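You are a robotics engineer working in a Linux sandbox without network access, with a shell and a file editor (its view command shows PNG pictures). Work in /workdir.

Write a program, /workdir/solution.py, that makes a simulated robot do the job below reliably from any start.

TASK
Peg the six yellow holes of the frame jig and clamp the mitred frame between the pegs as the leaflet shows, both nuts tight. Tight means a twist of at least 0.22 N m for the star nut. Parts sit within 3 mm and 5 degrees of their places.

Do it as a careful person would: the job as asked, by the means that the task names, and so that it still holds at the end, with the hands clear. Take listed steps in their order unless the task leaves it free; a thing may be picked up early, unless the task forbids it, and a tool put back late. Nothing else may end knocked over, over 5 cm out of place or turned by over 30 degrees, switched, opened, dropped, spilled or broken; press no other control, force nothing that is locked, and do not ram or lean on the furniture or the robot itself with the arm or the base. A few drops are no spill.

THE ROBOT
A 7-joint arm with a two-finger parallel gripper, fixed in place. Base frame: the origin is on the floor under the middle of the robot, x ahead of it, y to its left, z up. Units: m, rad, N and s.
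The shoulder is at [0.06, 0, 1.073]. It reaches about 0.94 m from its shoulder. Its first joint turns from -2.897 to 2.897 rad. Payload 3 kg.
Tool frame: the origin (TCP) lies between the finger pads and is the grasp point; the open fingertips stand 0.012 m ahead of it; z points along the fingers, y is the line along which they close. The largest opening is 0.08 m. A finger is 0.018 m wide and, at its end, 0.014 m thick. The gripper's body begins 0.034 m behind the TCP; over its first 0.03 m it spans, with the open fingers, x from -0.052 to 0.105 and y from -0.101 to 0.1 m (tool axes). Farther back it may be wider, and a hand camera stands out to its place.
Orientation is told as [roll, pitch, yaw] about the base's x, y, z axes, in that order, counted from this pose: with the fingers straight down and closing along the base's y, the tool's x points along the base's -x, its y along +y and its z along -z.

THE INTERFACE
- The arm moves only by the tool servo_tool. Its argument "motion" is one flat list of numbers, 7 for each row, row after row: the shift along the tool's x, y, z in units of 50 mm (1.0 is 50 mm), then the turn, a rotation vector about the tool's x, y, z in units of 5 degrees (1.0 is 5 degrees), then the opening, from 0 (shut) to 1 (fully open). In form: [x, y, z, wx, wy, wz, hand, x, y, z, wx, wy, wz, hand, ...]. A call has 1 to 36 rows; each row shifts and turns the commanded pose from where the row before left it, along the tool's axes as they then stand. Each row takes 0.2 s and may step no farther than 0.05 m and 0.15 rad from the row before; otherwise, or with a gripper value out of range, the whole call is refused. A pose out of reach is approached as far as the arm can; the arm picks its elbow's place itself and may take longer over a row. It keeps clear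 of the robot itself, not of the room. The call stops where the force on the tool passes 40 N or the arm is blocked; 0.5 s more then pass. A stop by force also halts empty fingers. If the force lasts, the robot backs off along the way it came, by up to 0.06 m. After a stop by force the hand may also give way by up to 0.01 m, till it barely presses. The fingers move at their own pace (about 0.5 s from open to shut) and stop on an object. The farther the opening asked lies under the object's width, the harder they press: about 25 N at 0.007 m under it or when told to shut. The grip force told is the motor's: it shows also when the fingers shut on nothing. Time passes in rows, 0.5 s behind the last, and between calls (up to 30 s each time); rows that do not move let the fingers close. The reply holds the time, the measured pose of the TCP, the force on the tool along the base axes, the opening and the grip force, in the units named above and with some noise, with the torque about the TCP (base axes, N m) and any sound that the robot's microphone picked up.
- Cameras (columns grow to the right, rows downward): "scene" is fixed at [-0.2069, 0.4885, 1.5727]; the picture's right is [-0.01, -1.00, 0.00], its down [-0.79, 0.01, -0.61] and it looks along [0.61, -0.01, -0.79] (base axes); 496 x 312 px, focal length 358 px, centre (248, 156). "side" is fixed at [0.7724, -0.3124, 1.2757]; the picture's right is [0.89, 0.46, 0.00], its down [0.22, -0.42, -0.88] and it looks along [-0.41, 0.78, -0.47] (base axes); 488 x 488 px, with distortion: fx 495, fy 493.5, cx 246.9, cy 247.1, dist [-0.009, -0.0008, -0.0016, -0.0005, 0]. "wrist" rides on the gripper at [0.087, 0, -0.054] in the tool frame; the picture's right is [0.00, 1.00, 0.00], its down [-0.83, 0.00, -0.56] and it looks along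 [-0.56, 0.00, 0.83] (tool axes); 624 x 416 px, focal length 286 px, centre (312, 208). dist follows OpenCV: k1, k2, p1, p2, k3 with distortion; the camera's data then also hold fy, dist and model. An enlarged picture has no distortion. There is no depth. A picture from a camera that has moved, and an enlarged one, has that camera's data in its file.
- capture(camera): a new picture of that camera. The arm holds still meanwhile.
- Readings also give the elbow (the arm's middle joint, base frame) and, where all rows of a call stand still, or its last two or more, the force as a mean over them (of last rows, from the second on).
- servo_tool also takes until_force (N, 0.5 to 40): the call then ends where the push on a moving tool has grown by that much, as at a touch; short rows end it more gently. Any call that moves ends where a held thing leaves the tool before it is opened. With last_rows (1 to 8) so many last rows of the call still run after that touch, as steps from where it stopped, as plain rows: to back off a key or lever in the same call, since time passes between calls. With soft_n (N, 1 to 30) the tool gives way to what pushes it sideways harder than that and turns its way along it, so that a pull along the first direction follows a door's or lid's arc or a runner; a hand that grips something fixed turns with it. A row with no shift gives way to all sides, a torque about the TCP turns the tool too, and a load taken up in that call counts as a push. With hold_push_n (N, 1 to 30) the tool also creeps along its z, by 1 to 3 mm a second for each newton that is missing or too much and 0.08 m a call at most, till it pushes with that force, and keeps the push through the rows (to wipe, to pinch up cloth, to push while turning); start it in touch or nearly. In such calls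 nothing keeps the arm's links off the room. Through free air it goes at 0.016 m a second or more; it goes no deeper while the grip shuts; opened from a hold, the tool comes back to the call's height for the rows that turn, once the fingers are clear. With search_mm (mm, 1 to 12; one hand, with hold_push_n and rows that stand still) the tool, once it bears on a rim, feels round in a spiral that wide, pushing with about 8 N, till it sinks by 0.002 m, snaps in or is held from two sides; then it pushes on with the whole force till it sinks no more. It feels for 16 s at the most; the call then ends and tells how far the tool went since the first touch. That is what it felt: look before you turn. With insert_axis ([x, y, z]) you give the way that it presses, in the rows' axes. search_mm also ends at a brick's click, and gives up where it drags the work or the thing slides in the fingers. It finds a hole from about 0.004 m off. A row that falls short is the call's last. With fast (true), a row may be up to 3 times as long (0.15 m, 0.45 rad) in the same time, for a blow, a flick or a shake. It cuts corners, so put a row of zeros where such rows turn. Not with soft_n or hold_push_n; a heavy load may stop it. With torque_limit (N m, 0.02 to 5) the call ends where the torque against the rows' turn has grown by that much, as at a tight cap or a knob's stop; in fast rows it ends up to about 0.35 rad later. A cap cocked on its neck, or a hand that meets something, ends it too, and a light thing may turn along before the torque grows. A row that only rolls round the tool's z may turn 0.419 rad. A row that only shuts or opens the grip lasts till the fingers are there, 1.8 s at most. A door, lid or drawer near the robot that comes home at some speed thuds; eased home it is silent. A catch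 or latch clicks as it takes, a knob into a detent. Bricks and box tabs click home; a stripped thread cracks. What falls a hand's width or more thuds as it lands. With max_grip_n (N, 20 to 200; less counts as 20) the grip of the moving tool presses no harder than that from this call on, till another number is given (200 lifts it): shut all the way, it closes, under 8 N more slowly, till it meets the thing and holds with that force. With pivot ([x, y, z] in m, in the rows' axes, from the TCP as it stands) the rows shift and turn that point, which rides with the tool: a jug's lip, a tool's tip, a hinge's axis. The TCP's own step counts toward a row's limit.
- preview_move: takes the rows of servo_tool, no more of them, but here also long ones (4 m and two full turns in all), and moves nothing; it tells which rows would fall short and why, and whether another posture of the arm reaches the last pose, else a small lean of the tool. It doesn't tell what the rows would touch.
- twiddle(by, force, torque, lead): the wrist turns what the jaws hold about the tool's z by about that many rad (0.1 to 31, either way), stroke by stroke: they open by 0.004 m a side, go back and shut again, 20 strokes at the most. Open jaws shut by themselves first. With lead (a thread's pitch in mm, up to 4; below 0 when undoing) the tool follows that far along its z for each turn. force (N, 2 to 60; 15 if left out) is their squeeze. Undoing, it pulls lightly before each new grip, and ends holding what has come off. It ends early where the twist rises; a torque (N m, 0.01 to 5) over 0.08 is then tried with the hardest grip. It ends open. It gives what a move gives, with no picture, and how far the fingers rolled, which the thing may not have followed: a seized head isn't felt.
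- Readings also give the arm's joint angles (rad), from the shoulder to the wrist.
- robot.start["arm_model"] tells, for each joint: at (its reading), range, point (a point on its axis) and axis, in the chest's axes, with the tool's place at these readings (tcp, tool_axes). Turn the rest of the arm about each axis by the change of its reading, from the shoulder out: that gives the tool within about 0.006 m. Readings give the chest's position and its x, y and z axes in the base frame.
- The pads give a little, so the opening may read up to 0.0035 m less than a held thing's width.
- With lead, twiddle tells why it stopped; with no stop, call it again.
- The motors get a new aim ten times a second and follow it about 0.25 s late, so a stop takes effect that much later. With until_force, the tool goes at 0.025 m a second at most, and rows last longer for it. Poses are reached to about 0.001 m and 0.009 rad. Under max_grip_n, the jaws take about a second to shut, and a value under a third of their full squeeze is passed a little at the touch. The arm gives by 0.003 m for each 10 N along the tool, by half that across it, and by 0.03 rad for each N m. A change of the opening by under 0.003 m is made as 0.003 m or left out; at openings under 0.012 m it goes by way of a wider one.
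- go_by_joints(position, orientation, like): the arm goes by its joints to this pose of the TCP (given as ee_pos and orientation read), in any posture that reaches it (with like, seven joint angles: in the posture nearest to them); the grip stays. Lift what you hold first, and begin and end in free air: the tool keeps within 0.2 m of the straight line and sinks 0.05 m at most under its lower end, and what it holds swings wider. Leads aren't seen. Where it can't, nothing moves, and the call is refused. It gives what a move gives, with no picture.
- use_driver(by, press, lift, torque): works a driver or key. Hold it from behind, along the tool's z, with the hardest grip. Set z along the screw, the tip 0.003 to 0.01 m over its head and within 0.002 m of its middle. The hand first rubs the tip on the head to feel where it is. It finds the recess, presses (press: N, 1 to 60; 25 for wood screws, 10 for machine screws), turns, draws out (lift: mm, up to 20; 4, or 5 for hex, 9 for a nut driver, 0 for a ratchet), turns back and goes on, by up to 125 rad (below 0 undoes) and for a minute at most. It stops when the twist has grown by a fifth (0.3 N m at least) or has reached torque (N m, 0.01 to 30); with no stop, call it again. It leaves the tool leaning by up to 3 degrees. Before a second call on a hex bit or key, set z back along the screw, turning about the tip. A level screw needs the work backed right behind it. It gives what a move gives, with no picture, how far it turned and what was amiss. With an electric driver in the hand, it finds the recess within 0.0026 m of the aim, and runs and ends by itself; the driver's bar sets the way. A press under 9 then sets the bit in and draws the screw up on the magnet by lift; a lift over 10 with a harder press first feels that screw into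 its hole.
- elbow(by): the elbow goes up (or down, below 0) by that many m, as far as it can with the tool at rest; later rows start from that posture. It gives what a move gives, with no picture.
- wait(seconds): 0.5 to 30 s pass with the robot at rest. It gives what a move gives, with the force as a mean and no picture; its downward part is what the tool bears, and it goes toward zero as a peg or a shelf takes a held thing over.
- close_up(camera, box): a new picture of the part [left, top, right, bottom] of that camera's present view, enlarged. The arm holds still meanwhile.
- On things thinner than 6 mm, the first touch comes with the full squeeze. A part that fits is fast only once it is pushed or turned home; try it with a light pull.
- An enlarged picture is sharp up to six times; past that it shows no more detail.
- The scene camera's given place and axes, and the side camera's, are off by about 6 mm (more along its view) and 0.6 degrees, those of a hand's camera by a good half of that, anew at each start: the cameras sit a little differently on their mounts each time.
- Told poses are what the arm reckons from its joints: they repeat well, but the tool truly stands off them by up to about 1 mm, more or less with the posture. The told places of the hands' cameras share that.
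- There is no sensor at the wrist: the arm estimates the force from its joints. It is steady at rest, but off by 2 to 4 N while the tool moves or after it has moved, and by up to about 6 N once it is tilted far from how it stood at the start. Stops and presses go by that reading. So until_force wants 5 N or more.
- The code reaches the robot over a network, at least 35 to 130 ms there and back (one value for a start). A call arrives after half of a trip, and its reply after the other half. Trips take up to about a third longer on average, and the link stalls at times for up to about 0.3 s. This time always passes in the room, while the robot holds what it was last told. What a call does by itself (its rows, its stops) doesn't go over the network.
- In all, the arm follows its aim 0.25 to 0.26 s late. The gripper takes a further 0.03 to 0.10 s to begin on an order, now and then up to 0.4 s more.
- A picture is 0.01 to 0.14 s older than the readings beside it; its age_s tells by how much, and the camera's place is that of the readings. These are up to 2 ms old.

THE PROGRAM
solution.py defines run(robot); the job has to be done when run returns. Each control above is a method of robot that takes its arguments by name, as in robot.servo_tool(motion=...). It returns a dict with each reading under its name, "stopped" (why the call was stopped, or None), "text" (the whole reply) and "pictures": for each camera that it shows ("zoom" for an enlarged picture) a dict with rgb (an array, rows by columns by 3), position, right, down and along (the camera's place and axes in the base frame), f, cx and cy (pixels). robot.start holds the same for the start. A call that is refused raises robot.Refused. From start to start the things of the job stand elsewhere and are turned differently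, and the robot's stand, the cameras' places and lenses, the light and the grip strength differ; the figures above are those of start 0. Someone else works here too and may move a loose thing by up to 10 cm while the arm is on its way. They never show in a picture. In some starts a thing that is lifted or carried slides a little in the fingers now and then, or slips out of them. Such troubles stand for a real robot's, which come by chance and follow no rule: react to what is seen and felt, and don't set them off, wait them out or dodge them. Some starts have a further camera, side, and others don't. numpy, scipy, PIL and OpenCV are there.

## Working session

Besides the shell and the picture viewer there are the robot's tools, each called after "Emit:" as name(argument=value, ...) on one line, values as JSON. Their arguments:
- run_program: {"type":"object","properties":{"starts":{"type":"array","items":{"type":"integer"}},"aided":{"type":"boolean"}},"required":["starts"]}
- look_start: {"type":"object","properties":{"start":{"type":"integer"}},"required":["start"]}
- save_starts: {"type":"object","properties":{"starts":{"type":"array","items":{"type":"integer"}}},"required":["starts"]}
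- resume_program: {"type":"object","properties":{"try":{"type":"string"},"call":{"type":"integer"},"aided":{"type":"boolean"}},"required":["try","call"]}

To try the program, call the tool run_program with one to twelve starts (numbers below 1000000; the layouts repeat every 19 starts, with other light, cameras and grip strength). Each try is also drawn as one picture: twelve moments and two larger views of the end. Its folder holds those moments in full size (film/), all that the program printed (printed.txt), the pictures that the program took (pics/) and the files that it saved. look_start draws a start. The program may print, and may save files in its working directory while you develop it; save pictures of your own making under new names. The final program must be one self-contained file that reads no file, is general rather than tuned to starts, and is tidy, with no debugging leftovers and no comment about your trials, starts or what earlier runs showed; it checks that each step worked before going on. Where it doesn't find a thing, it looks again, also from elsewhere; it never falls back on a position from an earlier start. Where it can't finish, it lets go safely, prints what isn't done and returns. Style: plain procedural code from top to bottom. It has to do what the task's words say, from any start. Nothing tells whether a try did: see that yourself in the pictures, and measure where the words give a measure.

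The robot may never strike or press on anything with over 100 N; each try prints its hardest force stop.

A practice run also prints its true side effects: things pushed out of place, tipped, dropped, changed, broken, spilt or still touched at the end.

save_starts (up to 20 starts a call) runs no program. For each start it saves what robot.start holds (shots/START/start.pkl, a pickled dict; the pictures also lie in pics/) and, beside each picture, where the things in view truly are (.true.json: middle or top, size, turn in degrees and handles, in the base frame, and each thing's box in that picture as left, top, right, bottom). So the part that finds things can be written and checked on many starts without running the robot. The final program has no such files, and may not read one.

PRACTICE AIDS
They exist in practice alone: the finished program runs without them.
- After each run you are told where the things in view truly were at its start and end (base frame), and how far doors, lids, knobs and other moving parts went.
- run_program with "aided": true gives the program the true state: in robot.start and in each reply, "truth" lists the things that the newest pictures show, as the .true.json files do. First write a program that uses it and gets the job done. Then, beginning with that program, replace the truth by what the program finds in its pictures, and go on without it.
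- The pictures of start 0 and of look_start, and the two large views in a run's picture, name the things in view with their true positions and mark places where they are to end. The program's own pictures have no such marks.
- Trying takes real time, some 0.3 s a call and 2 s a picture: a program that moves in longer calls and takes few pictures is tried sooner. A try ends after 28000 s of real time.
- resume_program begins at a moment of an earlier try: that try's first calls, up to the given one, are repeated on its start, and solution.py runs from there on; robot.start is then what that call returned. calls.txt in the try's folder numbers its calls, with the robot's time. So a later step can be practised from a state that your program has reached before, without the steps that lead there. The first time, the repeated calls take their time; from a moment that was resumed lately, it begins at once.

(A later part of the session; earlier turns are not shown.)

```bash
cd /workdir; ls; wc -l src/*.py; cat src/a_head.py; cat src/c_move.py
```

```text
all_scene.png
all_wrist.png
build.sh
cal0.npy
dev
lg.sh
pics
runs
shots
sm.sh
solution.py
src
start0
tr.py
v.png
v2.png
    99 src/a_head.py
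    67 src/b_geom.py
   106 src/c_move.py
   102 src/d_cam.py
   163 src/e_fit.py
   107 src/f_shape.py
   287 src/g_find.py
   364 src/h_plan.py
   137 src/h_stray.py
   272 src/i_look.py
   448 src/j_act.py
  2152 total
"""Peg the frame jig, lay the mitred frame between the pegs and clamp it with two bridges.

Lengths are in metres. A pose is [x, y, z, roll, pitch, yaw] of the TCP in the base frame.
"""
import contextlib
import heapq
import itertools
import math

import cv2
import numpy as np
from scipy import ndimage
from scipy.spatial.transform import Rotation

# The jig, in its own frame: origin in the middle of the plate's top, x along its long side.
# The yellow holes are pegged in the order given; the last ones leave most room for a slanted hand.
PLATE_HALF = np.array([0.125, 0.100])
PLATE_HEIGHT = 0.040
YELLOW_HOLES = np.array([[-0.05, 0.075], [-0.1, 0.025], [-0.05, -0.075],
                         [0.05, -0.075], [0.05, 0.075], [0.1, -0.025]])
PLAIN_HOLES = np.array([[x, y] for x in (-0.1, -0.05, 0.0, 0.05, 0.1)
                        for y in (-0.075, -0.025, 0.025, 0.075)
                        if np.abs(YELLOW_HOLES - [x, y]).sum(1).min() > 0.01])
RING_RADIUS = 0.0165
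HOLE_RADIUS = 0.0083
STUDS = np.array([[-0.04, 0.0], [0.04, 0.0]])
STUD_HEIGHT = 0.0496
RACK_FLOOR = 0.006
RACK_HEIGHT = 0.024
LEAFLET_SLOPE = 2.0
LOW_THINGS = 0.028

# The mean red, green and blue of a picture of the bench in white light, relative to one another.
USUAL_TINT = np.array([1.1, 1.0, 0.9])

# The map of the bench, in the jig's frame.
MAP_LOW = np.array([-0.56, -0.32])
MAP_HIGH = np.array([0.56, 0.40])
BENCH_SLOPES = np.arange(-0.3, 0.3, 0.004)
PART_RANGE = 0.5
CELL = 0.002
FINE_CELL = 0.001

# The hand.
FINGERS_DOWN = np.diag([-1.0, 1.0, -1.0])
CAMERA_PLACE = np.array([0.0867, 0.0, -0.0531])
CAMERA_ALONG = np.array([-0.5623, 0.0, 0.8269])
FULL_OPENING = 0.08
REACH_MARGIN = 0.011
TURN_MARGIN = 0.2
ELBOW_LEAN = 0.19
WOUND_UP = 1.3
HOVER = 0.05
RELEASE_PLAY = 0.006
EMPTY_GRIP = 0.01
DRAG_OPENING = 0.03

# How each kind of part is held: the TCP's depth under its top, and how far off its middle and how
# slanted a grip may be when the part goes to its seat.
GRIP_DEPTH = {"peg": 0.013, "long tube": 0.003, "short tube": 0.001, "bridge": 0.001, "nut": 0.006}
SEATING_SHIFT = {"peg": 0, "long tube": 0.021, "short tube": 0.025, "bridge": 0.021, "nut": 0}
SEATING_PITCH = {"peg": 0.4, "long tube": 0.4, "short tube": 0.25, "bridge": 0.55, "nut": 0}

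ROUND = ("peg", "nut")
PITCHES = (0, -0.12, 0.12, -0.25, 0.25, -0.4, 0.4, 0.55, 0.7, 0.8, 0.9)
LOWEST_PITCH = -0.42
ROLLS = np.linspace(0, 1.25, 6)
STAND_RADIUS = 0.31

# Forces, and the nuts' thread.
TOUCH = 8
PRESS = 14
NUT_TWIST = 0.4
THREAD_PITCH_MM = 1.25
THREAD_RUN = 0.0076
LEAST_ROLL = 22

# The survey: places in the jig's frame, with the camera's distance, its turn and its greatest pitch.
SURVEY = [(0, 0, 0.30, 0, 0.35), (0.22, -0.06, 0.36, 0, 0.35), (0.36, 0, 0.38, 0, 0.35), (0.25, 0.15, 0.34, 0, 0.05),
          (0, 0.15, 0.34, 0, 0.05), (-0.28, 0.15, 0.34, 0, 0.05), (-0.39, 0, 0.38, 0, 0.35),
          (-0.25, -0.06, 0.36, 0, 0.35), (-0.05, 0, 0.30, -1.3, 0.15), (0.05, 0, 0.30, 1.5, 0.15)]

# Merits of a sighting: of a part on the bench, and of one that may lie anywhere.
SURE = 0.85
LIKELY = 0.69
CLEAR = 0.74
FAINT = 0.42

# So many steps may pass without another part being seated, and so many searches in a row may miss a part.
PATIENCE = 30
SEARCHES = 3

arm = {}
world = {}


class Trouble(Exception):
    """A step that did not work."""


# ---------------------------------------------------------------- moving the arm

def meet_robot(robot):
    start = robot.start
    model = start["arm_model"]
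    points = np.array(model["point"])
    tcp, tool_z = np.array(model["tcp"]), np.array(model["tool_axes"])[2]
    wrist_to_tcp, forearm = tcp - points[5], points[5] - points[3]
    arm.clear()
    world.clear()
    world.update(knocks=[], doubts=[], checked=None, second_survey=[])
    arm.update(
        robot=robot, hand=start["opening"], held=None, mount=np.eye(4), roll_range=model["range"][6],
        shoulder=np.array(start["chest position"]) + points[0] @ np.array(start["chest axes"]),
        upper_arm=np.linalg.norm(points[3] - points[1]), forearm=np.linalg.norm(forearm),
        kink=math.acos(unit(forearm) @ model["axis"][4]),
        hand_length=wrist_to_tcp @ tool_z, wrist_offset=np.linalg.norm(np.cross(wrist_to_tcp, tool_z)))
    note(start)
    arm["aim"] = arm["pose"].copy()


def note(reply):
    pose = np.r_[reply["ee_pos"], reply["orientation"]]
    about = azimuth(pose) - reply["joint angles"][6]
    pose[5] = about + wrap(pose[5] - about)
    arm.update(reply=reply, pose=pose, opening=reply["opening"])
    return reply


def spare_reach(pose):
    """How much farther the arm could stretch at this pose."""
    tool_z = tool_frame(pose)[:3, 2]
    wrist = pose[:3] - arm["hand_length"] * tool_z - arm["shoulder"]
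    along = wrist @ tool_z
    return arm["upper_arm"] + arm["forearm"] - math.hypot(along, math.sqrt(wrist @ wrist - along ** 2) - arm["wrist_offset"])


def spare_bend(pose):
    """How well the wrist stays bent at this pose. Where it comes straight, as near the robot, it may turn over."""
    tool_z, upper, fore = tool_frame(pose)[:3, 2], arm["upper_arm"], arm["forearm"]
    wrist = pose[:3] - arm["hand_length"] * tool_z
    level = turned([0, 0, -azimuth(wrist)])
    (out, _, up), (ahead, aside, down) = level @ (wrist - arm["shoulder"]), level @ tool_z
    slope = math.atan2(down, ahead)
    out, up = out + arm["wrist_offset"] * math.sin(slope), up - arm["wrist_offset"] * math.cos(slope)
    span = math.hypot(out, up)
    fold = math.acos(np.clip((span ** 2 + fore ** 2 - upper ** 2) / (2 * span * fore), -1, 1))
    return math.atan2(up, out) - fold - arm["kink"] - slope - abs(aside)


def spare_roll(pose):
    """How far the last joint would stand from its nearer limit at this pose."""
    joint = azimuth(pose) - pose[5]
    return min(joint - arm["roll_range"][0], arm["roll_range"][1] - joint)


def reachable(pose):
    return spare_reach(pose) > REACH_MARGIN and spare_roll(pose) > TURN_MARGIN


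def rows_between(start, goal, step):
    count = max(1, math.ceil(max(np.linalg.norm(goal[:3] - start[:3]) / step,
                                 np.linalg.norm(goal[3:] - start[3:]) / 0.13)))
    frames = [tool_frame(start + (goal - start) * k / count) for k in range(count + 1)]
    rows = []
    for before, after in zip(frames, frames[1:]):
        change = inverse(before) @ after
        turn = np.degrees(Rotation.from_matrix(change[:3, :3]).as_rotvec())
        rows.append([*(change[:3, 3] / 0.05), *(turn / 5), arm["hand"] / FULL_OPENING])
    return rows


def move(*goals, hand=None, step=0.045, rest=0, pressing=False, **options):
    """Go through the poses in straight lines. Tells whether the last one was reached."""
    if hand is not None:
        arm["hand"] = float(np.clip(hand, 0, FULL_OPENING))
    path = [arm["aim"], *[np.array(goal, float) for goal in goals]]
    rows = [row for a, b in zip(path, path[1:]) for row in rows_between(a, b, step)]
    rows += [[0] * 6 + [arm["hand"] / FULL_OPENING]] * rest
    for first in range(0, len(rows), 36):
        motion = [float(value) for row in rows[first:first + 36] for value in row]
        reply = note(arm["robot"].servo_tool(motion=motion, **options))
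        if reply["stopped"] or "out of reach" in reply["text"]:
            arm["aim"] = aim_after_stop(path)
            return False
    error = arm["pose"] - path[-1]
    astray = np.linalg.norm(error[:3]) > 0.004 or np.linalg.norm(error[3:]) > 0.03
    arm["aim"] = path[-1] + (0 if pressing else 1 if astray else 0.25) * error
    return pressing or not astray


def aim_after_stop(path):
    """After a stop the commanded pose lies on the way, beside the tool."""
    for start, goal in zip(path, path[1:]):
        way = goal - start
        share = (arm["pose"] - start)[:3] @ way[:3] / (way[:3] @ way[:3] + 1e-12)
        error = arm["pose"] - start - share * way
        if -0.1 < share < 1.1 and np.linalg.norm(error[:3]) < 0.003 and np.linalg.norm(error[3:]) < 0.02:
            return start + share * way
    return arm["pose"].copy()


def set_fingers(opening):
    move(hand=opening, rest=1, pressing=True)
```

```bash
cd /workdir; cat src/i_look.py
```

```text
# ---------------------------------------------------------------- going about the bench

def forget(part):
    world["parts"] = [other for other in world["parts"] if other is not part]


def give_up_on(part):
    """Forget a part that was not as it seemed, and trust later sightings at its place less."""
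    world["doubts"].append(part["frame"][:3, 3])
    forget(part)


def check_hold():
    part = arm["held"]
    if part and arm["opening"] < EMPTY_GRIP:
        arm["held"] = None
        forget(part)
        raise Trouble(f"the {part['kind']} slipped out of the fingers")


def go(*goals, **options):
    """A move that must not meet anything."""
    arrived = move(*goals, **options)
    if not arrived and not arm["reply"]["stopped"] and np.linalg.norm((arm["pose"] - goals[-1])[:3]) < 0.02:
        arrived = move(goals[-1], rest=1)
    if not arrived:
        move(rest=2)
    check_hold()
    if not arrived:
        world["knocks"].append(np.array(goals[-1]))
        raise Trouble("the arm did not get through")


def way_cost(way, points, maps):
    """A cost for passing close to things, for straining the arm, and for carrying a part near the bench's edge."""
    cost = 0
    for start, goal in zip(way, way[1:]):
        count = math.ceil(max(np.linalg.norm((goal - start)[:3]) / 0.015, np.linalg.norm((goal - start)[3:]) / 0.12))
        for pose in np.linspace(start, goal, count + 1)[:-1]:
            gap = gaps(apply(tool_frame(pose), points), maps)
            cost += 60 * max(0, 0.014 - gap["wide"]) + 6 * max(0, 0.005 - gap["top"])
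            cost += (spare_reach(pose) < 0.004) + 0.2 * max(0, 0.35 - spare_bend(pose))
            if arm["held"]:
                cost += 0.1 * (sample(world["bench"], to_map(pose[:3] + circle(0.05))) == 0).mean()
    return cost


def right_the_arm():
    """As the arm works its elbow drifts sideways, and it may wind itself round the shoulder or the wrist. Undo that."""
    robot, (_, lift, lean, _, twist, *_) = arm["robot"], arm["reply"]["joint angles"]
    if abs(math.sin(lift) * math.sin(lean)) > ELBOW_LEAN and abs(twist) < WOUND_UP:
        note(robot.elbow(by=0.2))
    if np.abs(arm["reply"]["joint angles"])[[2, 4]].max() > WOUND_UP:
        place = apply(world["jig"], [0, -0.04, 0.22])
        pose, hinge = np.r_[place, 0, 0, azimuth(place)], level_frame(*arm["shoulder"], azimuth(arm["aim"]))
        swing = max(0, place[2] - 0.05 - arm["aim"][2]) / np.linalg.norm((arm["aim"][:3] - arm["shoulder"])[:2])
        move(tool_pose(hinge @ nudge([0, 0, 0, 0, -0.85 * swing, 0]) @ inverse(hinge) @ tool_frame(arm["aim"]), arm["aim"][5]))
        if abs(twist) < WOUND_UP:
            move(pose)
            note(robot.elbow(by=0.2))
        with contextlib.suppress(robot.Refused):
            note(robot.go_by_joints(position=place.tolist(), orientation=pose[3:].tolist(),
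                                    like=[azimuth(place), 0, 0, 2, 0, 1, 0]))
        arm["aim"] = arm["pose"].copy()
    check_hold()


def travel(goal, hand=None):
    """Go to a pose over what stands on the bench: as low as is safe, and drawn back from the leaflet if need be."""
    right_the_arm()
    start, maps, part = arm["aim"], height_maps(), arm["held"]
    points = hand_points(max(arm["opening"], hand or 0))
    if part:
        points = np.r_[points, apply(inverse(part["grip"]), SHAPES[part["kind"]]["points"] - [0, 0, 0.006])]
    best = math.inf, None
    for height, pull in itertools.product((0, 0.06, 0.075, 0.09, 0.105, 0.13, 0.17, 0.23), (0, 0.06, 0.14)):
        ends = [at_height(pose, max(pose[2], world["jig"][2, 3] + height)) for pose in (start, goal)]
        back = np.r_[-pull * world["jig"][:3, 1], 0, 0, 0]
        way = [ends[0], ends[0] + back, ends[1] + back, ends[1]] if pull else ends
        cost = 2 * (height + pull)
        if cost < best[0]:
            best = min(best, (cost + way_cost(way, points, maps), way), key=lambda option: option[0])
    way = [*best[1], goal]
    corners = [pose for before, pose in zip([start, *way], way) if np.abs(pose - before).max() > 1e-4] or [goal]
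    go(*np.repeat(corners, 2, axis=0), hand=hand)


# ---------------------------------------------------------------- looking about

def first_sight():
    """A rough frame of the jig: from the first pictures, or else from views round the robot."""
    views = [view_of(picture, camera == "wrist") for camera, picture in arm["robot"].start["pictures"].items()]
    start = arm["aim"].copy()
    for swing in (0, 0.45, 0.9, 0.2, -0.45, -0.9, None):
        jig, rings = max(map(jig_from_rings, views), key=lambda sight: sight[1])
        if rings >= 4:
            return jig
        if swing is not None:
            bearing = azimuth(start) + swing
            place = arm["shoulder"][:2] + 0.45 * np.array([math.cos(bearing), math.sin(bearing)])
            go(np.r_[place, start[2], 0, 0, bearing], rest=1)
            views = [capture(), capture("scene")]
    raise Trouble("the jig is nowhere to be seen")


def survey_views(jig, aside, carry):
    """Pictures of the jig and of the bench round it; aside turns each view by that angle."""
    views = []
    for x, y, distance, turn, pitch in SURVEY:
        pose = viewpoint(apply(jig, [x, y, -0.03]), distance, heading(jig) + math.pi / 2 + turn + aside,
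                         np.arange(pitch, -0.4, -0.1))
        if pose is not None:
            carry(pose, hand=FULL_OPENING)
            views.append(capture())
    return views


def survey():
    """Find the jig, the true seat of the hand camera, the parts, and what else stands about."""
    def straight(pose, hand):
        go(pose, hand=hand, rest=1)

    jig, seen = first_sight(), []
    for aside in (0, 0.15, -0.15):
        if len(seen) < 3:
            views = survey_views(jig, aside, straight)
            seen += jig_traces(views, jig)
    if len(seen) < 3:
        raise Trouble("the jig does not show clearly in the hand camera")
    jig, arm["mount"] = calibrate(seen, jig)
    for view in views:
        view["camera"] = view["told"] @ arm["mount"]
    world.update(jig=jig, parts=[])
    learn_wood(views)
    find_parts(views, 0.8, False)
    for aside, least in ((0.3, 0.77), (-0.3, 0.68)):
        if any(map(missing, SHAPES)):
            views = survey_views(jig, aside, straight)
            review(views, least, False)
    learn_rack()
    learn_clutter(views)
    parts = known_solids()[len(jig_solids(jig)):]
    world["first_survey"] = [kept(view, parts=covered(view, parts, 4)) for view in views]


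def confirm(part, views, within=0.02):
    """Bring the frame of a resting part up to date. Tells whether the views show it within this way of where it was."""
    if not views:
        return False
    if part["astray"]:
        merit, matrix = judge_fallen(views, part["kind"], part["frame"], ground_map(part))
    else:
        merit, matrix = judge(views, part["kind"], part["frame"], known_solids(part), (8, 4, 2))
    there = merit > (FAINT if part["astray"] else LIKELY) and np.linalg.norm((matrix - part["frame"])[:3, 3]) < within
    if there:
        part["frame"] = matrix
    return there


def review(views, least, toppled=True):
    """Forget the loose parts that are not where they were, and find the missing ones."""
    for part in world["parts"]:
        near = views_of(views, part["frame"]) if part["seat"] is None else []
        if near and likeness(near, part["kind"], part["frame"], known_solids(part))[1] > 0.6 and not confirm(part, near):
            forget(part)
    find_parts(views, least, toppled)


def views_round(point, distance, count):
    """Pictures of a place from up to this many sides."""
    maps, options, views = height_maps(), [], []
    for turn in (0, 0.9, -0.9, 1.6, -1.6):
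        pose = viewpoint(point, distance, azimuth(point) + turn, np.arange(0.35, -0.4, -0.1))
        if pose is not None:
            hand = apply(tool_frame(raised(pose, -0.02)), hand_points(FULL_OPENING))
            options.append((crowding(hand, maps) + 0.1 * abs(turn), pose))
    for cost, pose in sorted(options, key=lambda option: option[0])[:count]:
        if cost < 2:
            travel(pose, FULL_OPENING)
            views.append(capture())
    return views


def adopt(sighted, least):
    """Add to the known parts the best of these sightings that have this merit, as far as their kind is missing."""
    for merit, part in sorted(sighted, key=lambda entry: -entry[0]):
        if merit > least and missing(part["kind"]) and not any(
                np.linalg.norm((part["frame"] - other["frame"])[:3, 3]) < 0.012 for other in world["parts"]):
            world["parts"].append(part)


def survey_again():
    """Take the first survey's pictures anew, note in each what has changed, and review the parts."""
    views = []
    for before in world["first_survey"]:
        travel(tool_pose(before["tool"]), FULL_OPENING)
        views.append(capture())
        world["second_survey"].append(kept(views[-1], change=changes(views[-1], before)))
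    review(views, 0.8)


def look_for_fallen(point):
    """Look from all sides at the places that have changed since the first survey, those near the point first."""
    novel, grid, sighted = novelty_map(), apply(world["jig"], cells()), []
    promise = novel - 0.3 * np.linalg.norm(grid[..., :2] - point[:2], axis=2)
    for _ in range(4):
        if any(map(missing, SHAPES)) and promise.max() > 0.4:
            place = grid[np.unravel_index(promise.argmax(), promise.shape)]
            promise[np.linalg.norm(grid - place, axis=2) < 0.07] = 0
            views = views_round(place - [0, 0, 0.01], 0.27, 5)
            find_parts(views, 0.8, True)
            for kind in filter(missing, SHAPES) if len(views) > 1 else ():
                merit, matrix = fallen_sighting(views, kind, place, novel)
                sighted.append((merit, dict(kind=kind, frame=matrix, seat=None, astray=True)))
            adopt(sighted, CLEAR)
            find_parts(views, LIKELY, True)
    adopt(sighted, FAINT + 0.08)


def look_again(point):
    """Look over the bench near a point. While a part is missing, look for what has changed, and then from new sides."""
    world["second_survey"] = []
    review(views_round(np.r_[point[:2], world["jig"][2, 3] - 0.03], 0.3, 3), SURE)
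    if any(map(missing, SHAPES)):
        survey_again()
    if any(map(missing, SHAPES)):
        look_for_fallen(point)
    world["second_survey"] = []
    for aside in (-0.3, 0.3):
        if any(map(missing, SHAPES)):
            review(survey_views(world["jig"], aside, travel), 0.75)


def look_at_hold(part):
    """See how the part sits in the fingers. Gives the jig's frame as the same picture shows it."""
    view, kind = capture(), part["kind"]
    expected, tube = view["tool"] @ inverse(part["grip"]), kind.endswith("tube")

    def fit(start, spread, lengthwise=1.0):
        about = view["tool"] @ nudge(start)
        matrix, support, _ = fit_part([view], kind, about @ inverse(part["grip"]), about, spread, (7, 4, 2), (), lengthwise)
        ends = end_support([view], kind, matrix, ()) if tube else None
        return support if ends is None else (2 * support + ends) / 3, matrix

    def slid(x, z, pitch):
        merit, matrix = fit([x, 0, z, 0, pitch, 0], [0.003, 0.0004, 0.003, 0.003, 0.05, 0.003])
        return merit - 3 * displacement(kind, matrix, expected), matrix

    merit, matrix = fit(np.zeros(6), [0.0012, 0.0004, 0.0008, 0.003, 0.01, 0.003], 0.005 if tube else 1)
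    merit = slid(0, 0, 0)[0] if tube else merit
    if merit < 0.75:
        starts = itertools.product((0, -0.006, 0.006, -0.012, 0.012), (0, 0.006), (0, -0.12, 0.12, -0.25, 0.25))
        best, moved = max(itertools.starmap(slid, starts), key=lambda entry: entry[0])
        if best > max(merit + 0.08, 0.6):
            matrix = moved
    part["grip"] = inverse(matrix) @ view["tool"]
    return jig_in(view, solids_of(kind, matrix))


def jig_in(view, solids):
    """The jig's frame as one picture shows it; it differs a little with the arm's posture."""
    spread = [0.001] * 3 + [0.002] * 3
    jig, support, samples = fit_shape([view], world["jig"], jig_edges, spread, (5, 3, 2), known_solids()[2:] + solids)
    return jig if support * samples > 25 else world["jig"]


def displacement(kind, one, other):
    """How far the farthest point of a part lies from itself in two frames."""
    points = SHAPES[kind]["points"]
    return np.linalg.norm(apply(one, points) - apply(other, points), axis=1).max()
```

```bash
cd /workdir; cat src/j_act.py
```

```text
# ---------------------------------------------------------------- handling a part

def feel_down(*goals):
    """Move slowly through the poses, the last bit slower still, and stop at a touch. Tells whether there was none."""
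    before, last = [arm["aim"], *goals][-2:]
    way = np.linalg.norm((last - before)[:3])
    creep = [last + (before - last) * left / way for left in (0.006, 0.004, 0.002) if left < way]
    arrived = move(*goals[:-1], *creep, last, step=0.005, until_force=TOUCH, pressing=True)
    check_hold()
    return arrived


def downward():
    return (tool_frame(arm["pose"])[:3, :3].T @ [0, 0, -1]).tolist()


def press_down(rows, **options):
    """Bear straight down for a while, so that a part that has caught or is aslant in the fingers settles."""
    move(rest=rows, insert_axis=downward(), pressing=True, **options)
    arm["aim"] = arm["pose"].copy()
    check_hold()


def came_down(pose, slack):
    """Tells whether the tool has come to within this slack of a pose's height, if need be by pressing."""
    if arm["pose"][2] > pose[2] + slack:
        press_down(8, hold_push_n=PRESS)
    return arm["pose"][2] < pose[2] + slack


def rise():
    go(raised(arm["aim"], HOVER), step=0.025)


def approach(part, offset, opening):
    """Come over a loose part and look at it closely. Gives the pose of the tool at this offset from it."""
    travel(raised(tool_pose(part["frame"] @ offset), HOVER), opening)
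    if not confirm(part, [capture()], 0.004):
        if not confirm(part, views_round(part["frame"][:3, 3], 0.25, 3), 0.004):
            give_up_on(part)
            raise Trouble(f"the {part['kind']} is not where it was")
        travel(raised(tool_pose(part["frame"] @ offset), HOVER), opening)
    pose = tool_pose(part["frame"] @ offset, arm["aim"][5])
    go(raised(pose, HOVER - 0.01))
    return pose


def pick(part, grip, opening, play=0.004):
    """Take a part up. The fingers may close by this play farther than its width."""
    kind, width = part["kind"], grip_width(part["kind"], grip)
    pose = approach(part, grip, opening)
    if not feel_down(pose):
        world["knocks"].append(pose)
        rise()
        raise Trouble(f"the fingers came down on something at the {kind}")
    if part["astray"]:
        move(hand=0, rest=5, soft_n=TOUCH, pressing=True)
        arm["aim"] = arm["pose"].copy()
    set_fingers(0)
    if not max(width - play, EMPTY_GRIP) < arm["opening"] < width + 0.004:
        world["knocks"].append(pose)
        give_up_on(part)
        set_fingers(opening)
        rise()
        raise Trouble(f"the fingers did not close on the {kind}")
    off = inverse(part["frame"] @ grip) @ tool_frame(arm["pose"])
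    part.update(grip=grip @ nudge([off[0, 3], 0, off[2, 3], 0, off[0, 2], 0]), home=part["frame"], frame=None, seat=None)
    arm["held"] = part
    rise()


def let_go(part, matrix, seat=None):
    part.update(frame=matrix, seat=seat, astray=False)
    arm["held"] = None
    set_fingers(max(arm["opening"], grip_width(part["kind"], part["grip"]) + RELEASE_PLAY))
    rise()


def carrying_pose(part, matrix, step=(0, 0, 0, 0, 0, 0)):
    """The pose that brings the held part to a frame, or to this step from it."""
    return tool_pose(matrix @ nudge(step) @ part["grip"], arm["aim"][5])


def put_down(part, matrix):
    travel(raised(tool_pose(matrix @ part["grip"]), HOVER))
    look_at_hold(part)
    pose = carrying_pose(part, matrix)
    go(raised(pose, HOVER - 0.01))
    feel_down(raised(pose, -0.001))
    if not came_down(pose, 0.007):
        world["knocks"].append(pose)
        rise()
        raise Trouble(f"something is in the way where the {part['kind']} was to be put down")
    let_go(part, matrix)


def spot_for(part, grip, rotation, maps, near):
    """A place on the bench where a part that is held and turned so can be put down and then be handled well, or None.

    A round part on its side is laid so that it would roll along the bench and not off it.
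    """
    kind, best = part["kind"], (6, None)
    spots = (matrix for matrix in resting_spots(kind, resting_frame(kind, rotation), maps, near)
             if pose_cost(matrix @ grip, grip_width(kind, grip) + RELEASE_PLAY, maps) < 1.2)
    for matrix in itertools.islice(spots, 800 if kind in ROUND else 80):
        settled = dict(kind=kind, frame=frame(matrix[:3, 3]) if kind in ROUND and matrix[2, 2] > 0.8 else matrix)
        rolls_off = 1.5 * abs(settled["frame"][:3, 2] @ world["jig"][:3, 0]) * (kind in ROUND)
        if rolls_off < best[0]:
            best = min(best, (best_grip(settled, maps, True)[0] + rolls_off, matrix), key=lambda option: option[0])
        if best[0] < 1.3:
            break
    return best[1]


def drag(part, tools):
    """Press the fingertips on a part and slide it by moving them through these frames."""
    pose = approach(part, inverse(part["frame"]) @ tools[0], DRAG_OPENING)
    forget(part)
    slid = feel_down(raised(pose, 0.003))
    if slid:
        press_down(8, hold_push_n=PRESS)
        way = [arm["aim"] + np.r_[(tool - tools[0])[:3, 3], 0, 0, 0] for tool in tools[1:]]
        on_top = arm["pose"][2] > pose[2] - 0.004
        slid = on_top and move(*way, step=0.003, hold_push_n=PRESS, insert_axis=downward(), pressing=True)
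    if not slid:
        world["knocks"].append(pose)
    arm["aim"] = arm["pose"].copy()
    rise()
    look_again(arm["pose"])


def roll_over(part, grip, opening):
    """Lay a long part flat. The hand can roll that far only beyond the bench's edge. Tells whether there was room."""
    frames = rolling_frames(part, grip, height_maps(part))
    if frames is None:
        return False
    pick(part, grip, opening)
    travel(raised(tool_pose(frames[0] @ part["grip"]), HOVER))
    poses = [carrying_pose(part, matrix) for matrix in frames[:-1]]
    go(*[raised(pose, 0.018) for pose in poses], step=0.02)
    feel_down(raised(poses[-1], -0.001))
    set_fingers(grip_width(part["kind"], grip) + 0.02)
    part.update(frame=frames[-1], astray=False)
    arm["held"] = None
    back = tool_pose(tool_frame(arm["aim"]) @ frame([0, 0, -0.035]), arm["aim"][5])
    go(back, back, raised(back, 0.13), raised(poses[0], 0.13), step=0.025)
    look_again(part["frame"][:3, 3])
    return True


def set_aside(part, grip, opening, rotation):
    """Take a part up and put it down, turned so, where it can be handled well. Tells whether there was such a place."""
    spot, may_turn = spot_for(part, grip, rotation, height_maps(part), part["frame"][:3, 3]), tumbled(part)
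    if spot is not None:
        pick(part, grip, opening, 0.04 if may_turn else 0.004)
        put_down(part, spot)
        if may_turn:
            forget(part)
            look_again(spot[:3, 3])
    return spot is not None


def stand_up(part, grip, opening):
    """Turn a fallen round part towards upright, as far as the hand can swing over the bench. Tells whether there was room."""
    tilt = math.acos(np.clip(part["frame"][2, 2], -1, 1))
    pitch = max(LOWEST_PITCH, tool_pose(part["frame"] @ grip)[4] - tilt)
    return set_aside(part, grip, opening, (tool_frame([0, 0, 0, 0, pitch, 0]) @ inverse(grip))[:3, :3])


def bring_out(part):
    """Move a part that cannot be handled well to where it can. Tells whether there was a way."""
    maps = height_maps(part)
    cost, grip, opening = best_grip(part, maps, False)
    slides = part["kind"] not in ROUND and part["frame"][2, 3] < world["jig"][2, 3] - PLATE_HEIGHT + 0.014
    tools = best_drag(part, maps) if cost > 3 and slides else None
    if tools:
        drag(part, tools)
        return True
    return grip is not None and set_aside(part, grip, opening, lie_of(part))


# ---------------------------------------------------------------- seating a part

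def lower_long_tube(part, target):
    """Come down a little inside the two pegs, then push the tube against them. Tells whether it came down."""
    inside = carrying_pose(part, target, [0, 0.001, 0, 0, 0, 0])
    go(raised(inside, HOVER - 0.01))
    feel_down(inside)
    if not came_down(inside, 0.0055):
        return False
    beside = at_height(carrying_pose(part, target, [0, -0.0012, 0, 0, 0, 0]), arm["aim"][2] + 0.0005)
    move(beside, step=0.0008, until_force=TOUCH, pressing=True)
    return True


def lower_short_tube(part, target):
    """Dip each end in turn and push its mitre home, then let the other end follow. Tells whether the tube came down."""
    def dipped(end, along, height, tilt=0.14):
        return carrying_pose(part, target, [along * end, -0.0004, height, 0, tilt * end, 0])

    near = math.copysign(1, part["grip"][0, 3])
    ends = [end for end in (-near, near) if spare_reach(dipped(end, 0, 0.04)) > 0.004] or [near]
    go(dipped(ends[0], -0.005, 0.043))
    for end in ends:
        if end != ends[0]:
            go(dipped(-end, 0, 0.02), dipped(-end, 0, 0.032), dipped(end, -0.005, 0.032), step=0.01)
        feel_down(dipped(end, -0.005, 0.02))
        if arm["pose"][2] > dipped(end, 0, 0.024)[2]:
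            return False
        move(dipped(end, 0.0023, 0.02), step=0.0012, rest=1, pressing=True)
    bottom = dipped(end, 0.0003, -0.0005, 0)
    feel_down(dipped(end, 0.0015, 0.013, 0.01), dipped(end, 0.0005, 0.012, 0), bottom)
    return came_down(bottom, 0.006)


def lower_onto(part, target):
    """Bring a peg down into its hole, or a bridge or a nut over its stud, feeling for it if need be."""
    pose = raised(carrying_pose(part, target), THREAD_RUN * (part["kind"] == "nut"))
    go(at_height(pose, carrying_pose(part, target)[2] + HOVER - 0.015))
    feel_down(raised(pose, -0.001))
    if arm["pose"][2] > pose[2] + 0.003:
        press_down(3, hold_push_n=TOUCH, search_mm=4)
    return came_down(pose, 0.004)


def twiddle(**options):
    """Turn a nut till the wrist has a reason to stop. Gives that reason and how far the fingers rolled."""
    rolled = 0
    for _ in range(6):
        reply = note(arm["robot"].twiddle(**options))
        rolled += abs(reply["fingers rolled"])
        if reply["stopped"] and "force" not in reply["stopped"]:
            break
    arm.update(aim=arm["pose"].copy(), hand=arm["opening"])
    return reply["stopped"] or "", rolled


def tighten(part):
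    """Run the held nut down its stud till the wrist feels it tight. One that jams early or never grips is taken off again."""
    reason, rolled = twiddle(by=31, lead=THREAD_PITCH_MM, torque=NUT_TWIST)
    part["tight"] = "torque" in reason and rolled > LEAST_ROLL
    if not part["tight"]:
        twiddle(by=-31, lead=-THREAD_PITCH_MM, torque=2 * NUT_TWIST)
        if arm["opening"] < SHAPES["nut"]["length"] + 0.002:
            arm["hand"] = 0
            rise()
            raise Trouble("the nut did not take the thread")


def put_in(part):
    """Carry the held part to its seat, put it in, and look that it is there."""
    kind, maps = part["kind"], height_maps()
    lower = {"long tube": lower_long_tube, "short tube": lower_short_tube}.get(kind, lower_onto)
    _, number, place = best_seat(kind, part["grip"], maps)
    for _ in range(3):
        if pose_cost(world["jig"] @ place @ part["grip"], SHAPES[kind]["width"] + RELEASE_PLAY, maps) == math.inf:
            break
        travel(raised(tool_pose(world["jig"] @ place @ part["grip"]), HOVER))
        before = part["grip"]
        target = look_at_hold(part) @ place
        if displacement(kind, inverse(before), inverse(part["grip"])) < 0.004:
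            if lower(part, target):
                if kind == "nut":
                    tighten(part)
                let_go(part, target, number)
                if kind != "nut":
                    check_seat(part, views_round(target[:3, 3], 0.2, 1) if kind == "long tube" else [capture()])
                return
            rise()
            if kind.endswith("tube"):
                break
    part["refusals"] = part.get("refusals", 0) + 1
    if kind == "short tube" and part["refusals"] % 2 == 0:
        loosen(*seated("long tube"))
    raise Trouble(f"the {kind} would not go into its place")


def seen_in_seat(part, views):
    """The frame of a part in or by its seat as the views show its upper half, or None.

    A tube whose mitres are both joined shows no ends and cannot slide.
    """
    def upper(_, points):
        return points[:, 2] > part["frame"][2, 3]

    kind, solids, best = part["kind"], higher(known_solids(part)[2:], part["frame"]), (FAINT, None)
    tube, slides = "tube" in kind, kind == "long tube" and len(seated("short tube")) < 2
    spread = [1e-6 if tube and not slides else 0.005, 0.005, 0.0002, 1e-6, 1e-6, 1e-6 if kind == "peg" else 0.3]
    ends = ((0, 0), (0.004, 0.004), (0, 0.005), (0.005, 0), (0.004, 0.009), (0.009, 0.004)) if tube else ((0, 0),)
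    for (left, right), along in itertools.product(ends if views else (), (0, -0.005, 0.005, -0.01, 0.01) if slides else (0,)):
        guess = part["frame"] @ level_frame(along, (left + right) / 2, 0, (right - left) / SHAPES[kind]["length"])
        matrix, support, _ = fit_part(views, kind, guess, guess, spread, (6, 3, 2), solids, in_sight=upper)
        if slides:
            support = (support + fit_part(views, kind, matrix, matrix, [1e-6] * 6, (2,), solids, 0, upper)[1]) / 2
        best = max(best, (support - 10 * displacement(kind, guess, part["frame"]), matrix), key=lambda fit: fit[0])
        if best[0] > SURE:
            break
    return best[1]


def sits_right(part, views):
    """Tells whether the views show the part in its seat."""
    matrix = seen_in_seat(part, views)
    if matrix is None:
        return False
    off = inverse(jig_in(views[0], []) @ seat_frames(part["kind"])[part["seat"]]) @ matrix
    askew = 0 if part["kind"] in ROUND else abs(off[1, 3]) + abs(off[1, 0]) * SHAPES[part["kind"]]["length"] / 2
    return np.linalg.norm(off[:2, 3]) < 0.0026 and askew < 0.0036


def loosen(*parts):
    """Count seated parts of one kind as astray, and with them the parts that lie on them or between their mitres."""
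    kinds = {"long tube": ("short tube", "bridge"), "short tube": ("bridge",)}.get(parts[0]["kind"], ())
    for part in itertools.chain(parts, *map(seated, kinds)):
        part.update(seat=None, astray=True)


def check_seat(part, views):
    """Where the views do not show a part in its seat, look from more sides; if it is not there, it counts as loose again."""
    if sits_right(part, views):
        return
    views = views_round(part["frame"][:3, 3], 0.22, 3)
    matrix = seen_in_seat(part, views)
    half_hidden = matrix is None and "tube" in part["kind"] and seated("bridge")
    if not (half_hidden or sits_right(part, views)):
        loosen(part)
        part["frame"] = matrix
        if matrix is None:
            forget(part)
        raise Trouble(f"the {part['kind']} is not in its place")


def free_bridges():
    return [bridge for bridge in seated("bridge") if all(nut["seat"] != bridge["seat"] for nut in seated("nut"))]


def check_frame():
    """Look that the tubes and bridges are still in their seats, as far as no nut clamps them yet."""
    free = free_bridges() + ([] if seated("nut") else seated("short tube") + seated("long tube"))
    views = views_round(world["jig"][:3, 3], 0.25, 3) if free else []
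    for part in free:
        check_seat(part, views)


# ---------------------------------------------------------------- the job

def fit_next(kind):
    """Seat the handiest loose part of this kind, or set it upright, or bring an awkward one out."""
    loose = [part for part in world["parts"] if part["kind"] == kind and part["seat"] is None]
    loose = [part for part in loose if part["astray"] or tumbled(part)] or loose
    if not loose:
        raise Trouble(f"a {kind} is missing")
    (cost, *plan), part = min(((best_grip(part, height_maps(part), True), part) for part in loose), key=lambda entry: entry[0][0])
    if cost > 4 and any(map(bring_out, loose)):
        return
    if cost == math.inf:
        in_frame = (np.abs(apply(inverse(world["jig"]), part["frame"][:3, 3])) < [0.07, 0.045, 0.04]).all()
        if in_frame and free_bridges():
            loosen(*free_bridges())
        else:
            give_up_on(part)
        raise Trouble(f"there is no way to grip a {kind}")
    if seats_at_once(part):
        pick(part, *plan)
        put_in(part)
    elif not (stand_up if kind in ROUND else roll_over)(part, *plan):
        raise Trouble(f"there is no room to set a {kind} upright")


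def empty_hand():
    part = arm["held"]
    if part:
        spot = spot_for(part, part["grip"], lie_of(dict(part, frame=part["home"])), height_maps(), arm["pose"])
        put_down(part, part["home"] if spot is None else spot)


def next_step():
    """Take a part that has gone astray off the work, or check the work, or go on with the first kind that is not done."""
    kind = next(filter(free_seats, SHAPES))
    strays = [part for part in world["parts"] if part["astray"] and not (part["kind"] == kind and kind in ROUND)]
    if strays:
        strays.sort(key=lambda part: -part["frame"][2, 3] - 0.004 * (part["kind"] == "short tube"))
        if not any(map(bring_out, strays)):
            give_up_on(strays[0])
            raise Trouble(f"there is no way to take up a {strays[0]['kind']} that has gone astray")
    elif world["checked"] != kind:
        check_frame()
        world["checked"] = kind
    else:
        fit_next(kind)


def recover():
    """After a trouble: get clear, put down what is held, and see how things lie now."""
    place = arm["pose"].copy()
    if place[2] < world["jig"][2, 3] + 0.07:
        move(raised(arm["aim"], HOVER), step=0.025)
    empty_hand()
    look_again(place)
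    world["checked"] = None


def assemble():
    """Take step after step till all parts are seated, or till too many steps or searches have brought no headway."""
    fewest, idle, in_vain, troubled = math.inf, 0, 0, False
    while idle <= PATIENCE and in_vain < SEARCHES and any(map(free_seats, SHAPES)):
        try:
            if troubled:
                recover()
                in_vain = in_vain + 1 if missing(next(filter(free_seats, SHAPES))) else 0
            troubled = False
            next_step()
        except (Trouble, arm["robot"].Refused) as trouble:
            print(f"Trying again: {trouble}.")
            troubled = True
        left, idle = sum(len(free_seats(kind)) for kind in SHAPES), idle + 1
        if left < fewest:
            fewest, idle, in_vain = left, 0, 0


def shortcomings():
    """What is not as the job asks, by a last look from three sides and by what the wrist felt at the nuts."""
    views, faults = views_round(world["jig"][:3, 3], 0.25, 3), []
    for kind in SHAPES:
        count = sum(sits_right(part, views) for part in seated(kind))
        if count < SHAPES[kind]["count"]:
            faults.append(f"{count} of {SHAPES[kind]['count']} {kind}s are seen in place")
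    return faults + ["a nut is not tight" for nut in seated("nut") if not nut["tight"]]


def run(robot):
    meet_robot(robot)
    try:
        survey()
        assemble()
        empty_hand()
        faults = shortcomings()
    except (Trouble, robot.Refused) as trouble:
        faults = [str(trouble)]
    if arm["held"]:
        home = tool_pose(arm["held"]["home"] @ arm["held"]["grip"])
        move(at_height(arm["aim"], home[2] + 0.12), raised(home, 0.12))
        move(at_height(arm["aim"], home[2] - 0.002), step=0.005, until_force=TOUCH)
        set_fingers(arm["opening"] + RELEASE_PLAY)
    move(at_height(arm["aim"], max(arm["aim"][2], robot.start["ee_pos"][2] - 0.08)))
    print(f"Not done: {'; '.join(faults)}." if faults else "The frame is clamped in the jig and both nuts are tight.")
```

```bash
cd /workdir; cat src/h_plan.py | sed -n 1,364p | grep -n "def " ; grep -n "def resting_spots" -A32 src/h_plan.py src/h_stray.py | cut -d- -f2- | head -60; awk 'length>130 {print FILENAME": "FNR": "length}' src/*.py; grep -n "def wrong_way_round" -B3 -A22 src/g_find.py
```

```text
6:def learn_rack():
16:def bench_outline(wood):
27:def learn_clutter(views):
39:    def state_at(height):
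43:    def things(state, where):
64:def height_maps(without=None):
85:def map_cells(points):
90:def room_round(points, maps):
94:def gaps(points, maps):
100:def hand_body():
114:def hand_points(opening):
119:def crowding(points, maps):
127:def pose_cost(tool, opening, maps):
140:def seat_frames(kind):
151:def spins(kind):
157:def seated(kind):
161:def free_seats(kind):
165:def fingertip_drop(pitch):
169:def upright(part):
173:def tumbled(part):
177:def footing(part):
192:def grip_width(kind, grip):
196:def grips(part):
227:def pinches(part):
239:def seats_at_once(part):
244:def widest_opening(width, tool, maps):
250:def best_seat(kind, grip, maps):
262:def best_grip(part, maps, serving):
280:def rolling_frames(part, grip, maps):
306:def right_way_up(matrix):
311:def lie_of(part):
316:def resting_spots(kind, rest, maps, near):
329:def drag_way(part, tool, maps, arrived):
350:def best_drag(part, maps):
src/h_plan.py:316:def resting_spots(kind, rest, maps, near):
317-    """Frames on the bare bench for a part, the roomy ones first and of these the nearest."""
318-    options = []
319-    for x, y in itertools.product(np.arange(-0.4, 0.41, 0.025), np.arange(-0.2, 0.21, 0.025)):
320-        if room_round(apply(world["jig"], [[x, y, 0]]), maps) > 0.02:
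321-            for yaw in np.arange(8) * math.pi / 4:
322-                matrix = world["jig"] @ level_frame(x, y, 0, yaw) @ rest
323-                room = room_round(apply(matrix, SHAPES[kind]["points"]), maps)
324-                if room > 0.01:
325-                    options.append((np.linalg.norm(matrix[:2, 3] - near[:2]) - 12 * min(room, 0.035), matrix))
326-    return [matrix for _, matrix in sorted(options, key=lambda option: option[0])]
327-
328-
329-def drag_way(part, tool, maps, arrived):
330-    """The shifts, step by step, by which the tool can slide a part to where it has arrived, or None."""
331-    body = apply(part["frame"], SHAPES[part["kind"]]["points"])
332-    axes = turned([0, 0, heading(part["frame"])])[:, :2] * 0.01
333-    queue, done = [(0, [(0, 0)], room_round(body, maps))], {(0, 0)}
334-    while queue:
335-        cost, way, room = heapq.heappop(queue)
336-        if len(way) > 2 and room > 0.008 and all(arrived(frame(axes @ cell) @ part["frame"]) for cell in way[-2:]):
337-            return [axes @ cell for cell in way]
338-        for step in itertools.product((-1, 0, 1), repeat=2):
339-            cell = way[-1][0] + step[0], way[-1][1] + step[1]
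340-            if cell not in done and math.hypot(*cell) < 35:
341-                done.add(cell)
342-                new_room = room_round(body + axes @ cell, maps)
343-                if new_room >= min(room, 0.005):
344-                    extra = pose_cost(frame(axes @ cell) @ tool, DRAG_OPENING, maps) + 0.02 / (new_room + 0.002)
345-                    if extra < math.inf:
346-                        heapq.heappush(queue, (cost + math.hypot(*step) * (1 + extra), way + [cell], new_room))
347-    return None
348-
src/g_find.py: 108: 132
101-    return float(np.average(scores, weights=weights * np.exp(2 * np.array(scores)))), sum(weights)
102-
103-
104:def wrong_way_round(views, kind, matrix):
105-    """The share of a nut on which the views show brass where its head should be, or none where its hub should."""
106-    shares = []
107-    for view in views if kind == "nut" else ():
108-        head, hub = [fill(np.zeros(view["rgb"].shape[:2], np.uint8), project(view, solid)) > 0 for solid in solids_of(kind, matrix)]
109-        if apply(inverse(matrix), view["camera"][:3, 3])[2] > 0:
110-            hub &= ~head
111-        seen = (head | hub) & (covered(view, []) == 0)
112-        if seen.any():
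113-            shares.append(np.abs(colour_map(view, "brass") - hub)[seen].mean())
114-    return max(0, np.mean(shares or 0) - 0.1)
115-
116-
117-def resting_frame(kind, rotation, floor=0.0):
118-    """A part so turned that rests this high over the bench, as a frame over the origin of the jig's plate."""
119-    return frame([0, 0, floor - PLATE_HEIGHT - (SHAPES[kind]["points"] @ rotation[2]).min()], rotation)
120-
121-
122-def resting_frames(kind, toppled):
123-    """The ways in which a part can rest: as it is laid out, and if toppled also as it can fall."""
124-    quarter = math.pi / 2
125-    falls = {"peg": [[0, 0, 0], [0, quarter, 0], [math.pi, 0, 0]], "bridge": [[quarter, 0, 0]],
126-             "nut": [[quarter, 0, 0], [quarter / 2, 0, 0], [math.pi, 0, 0]]}.get(kind, [[quarter, 0, 0], [-quarter, 0, 0]])
```

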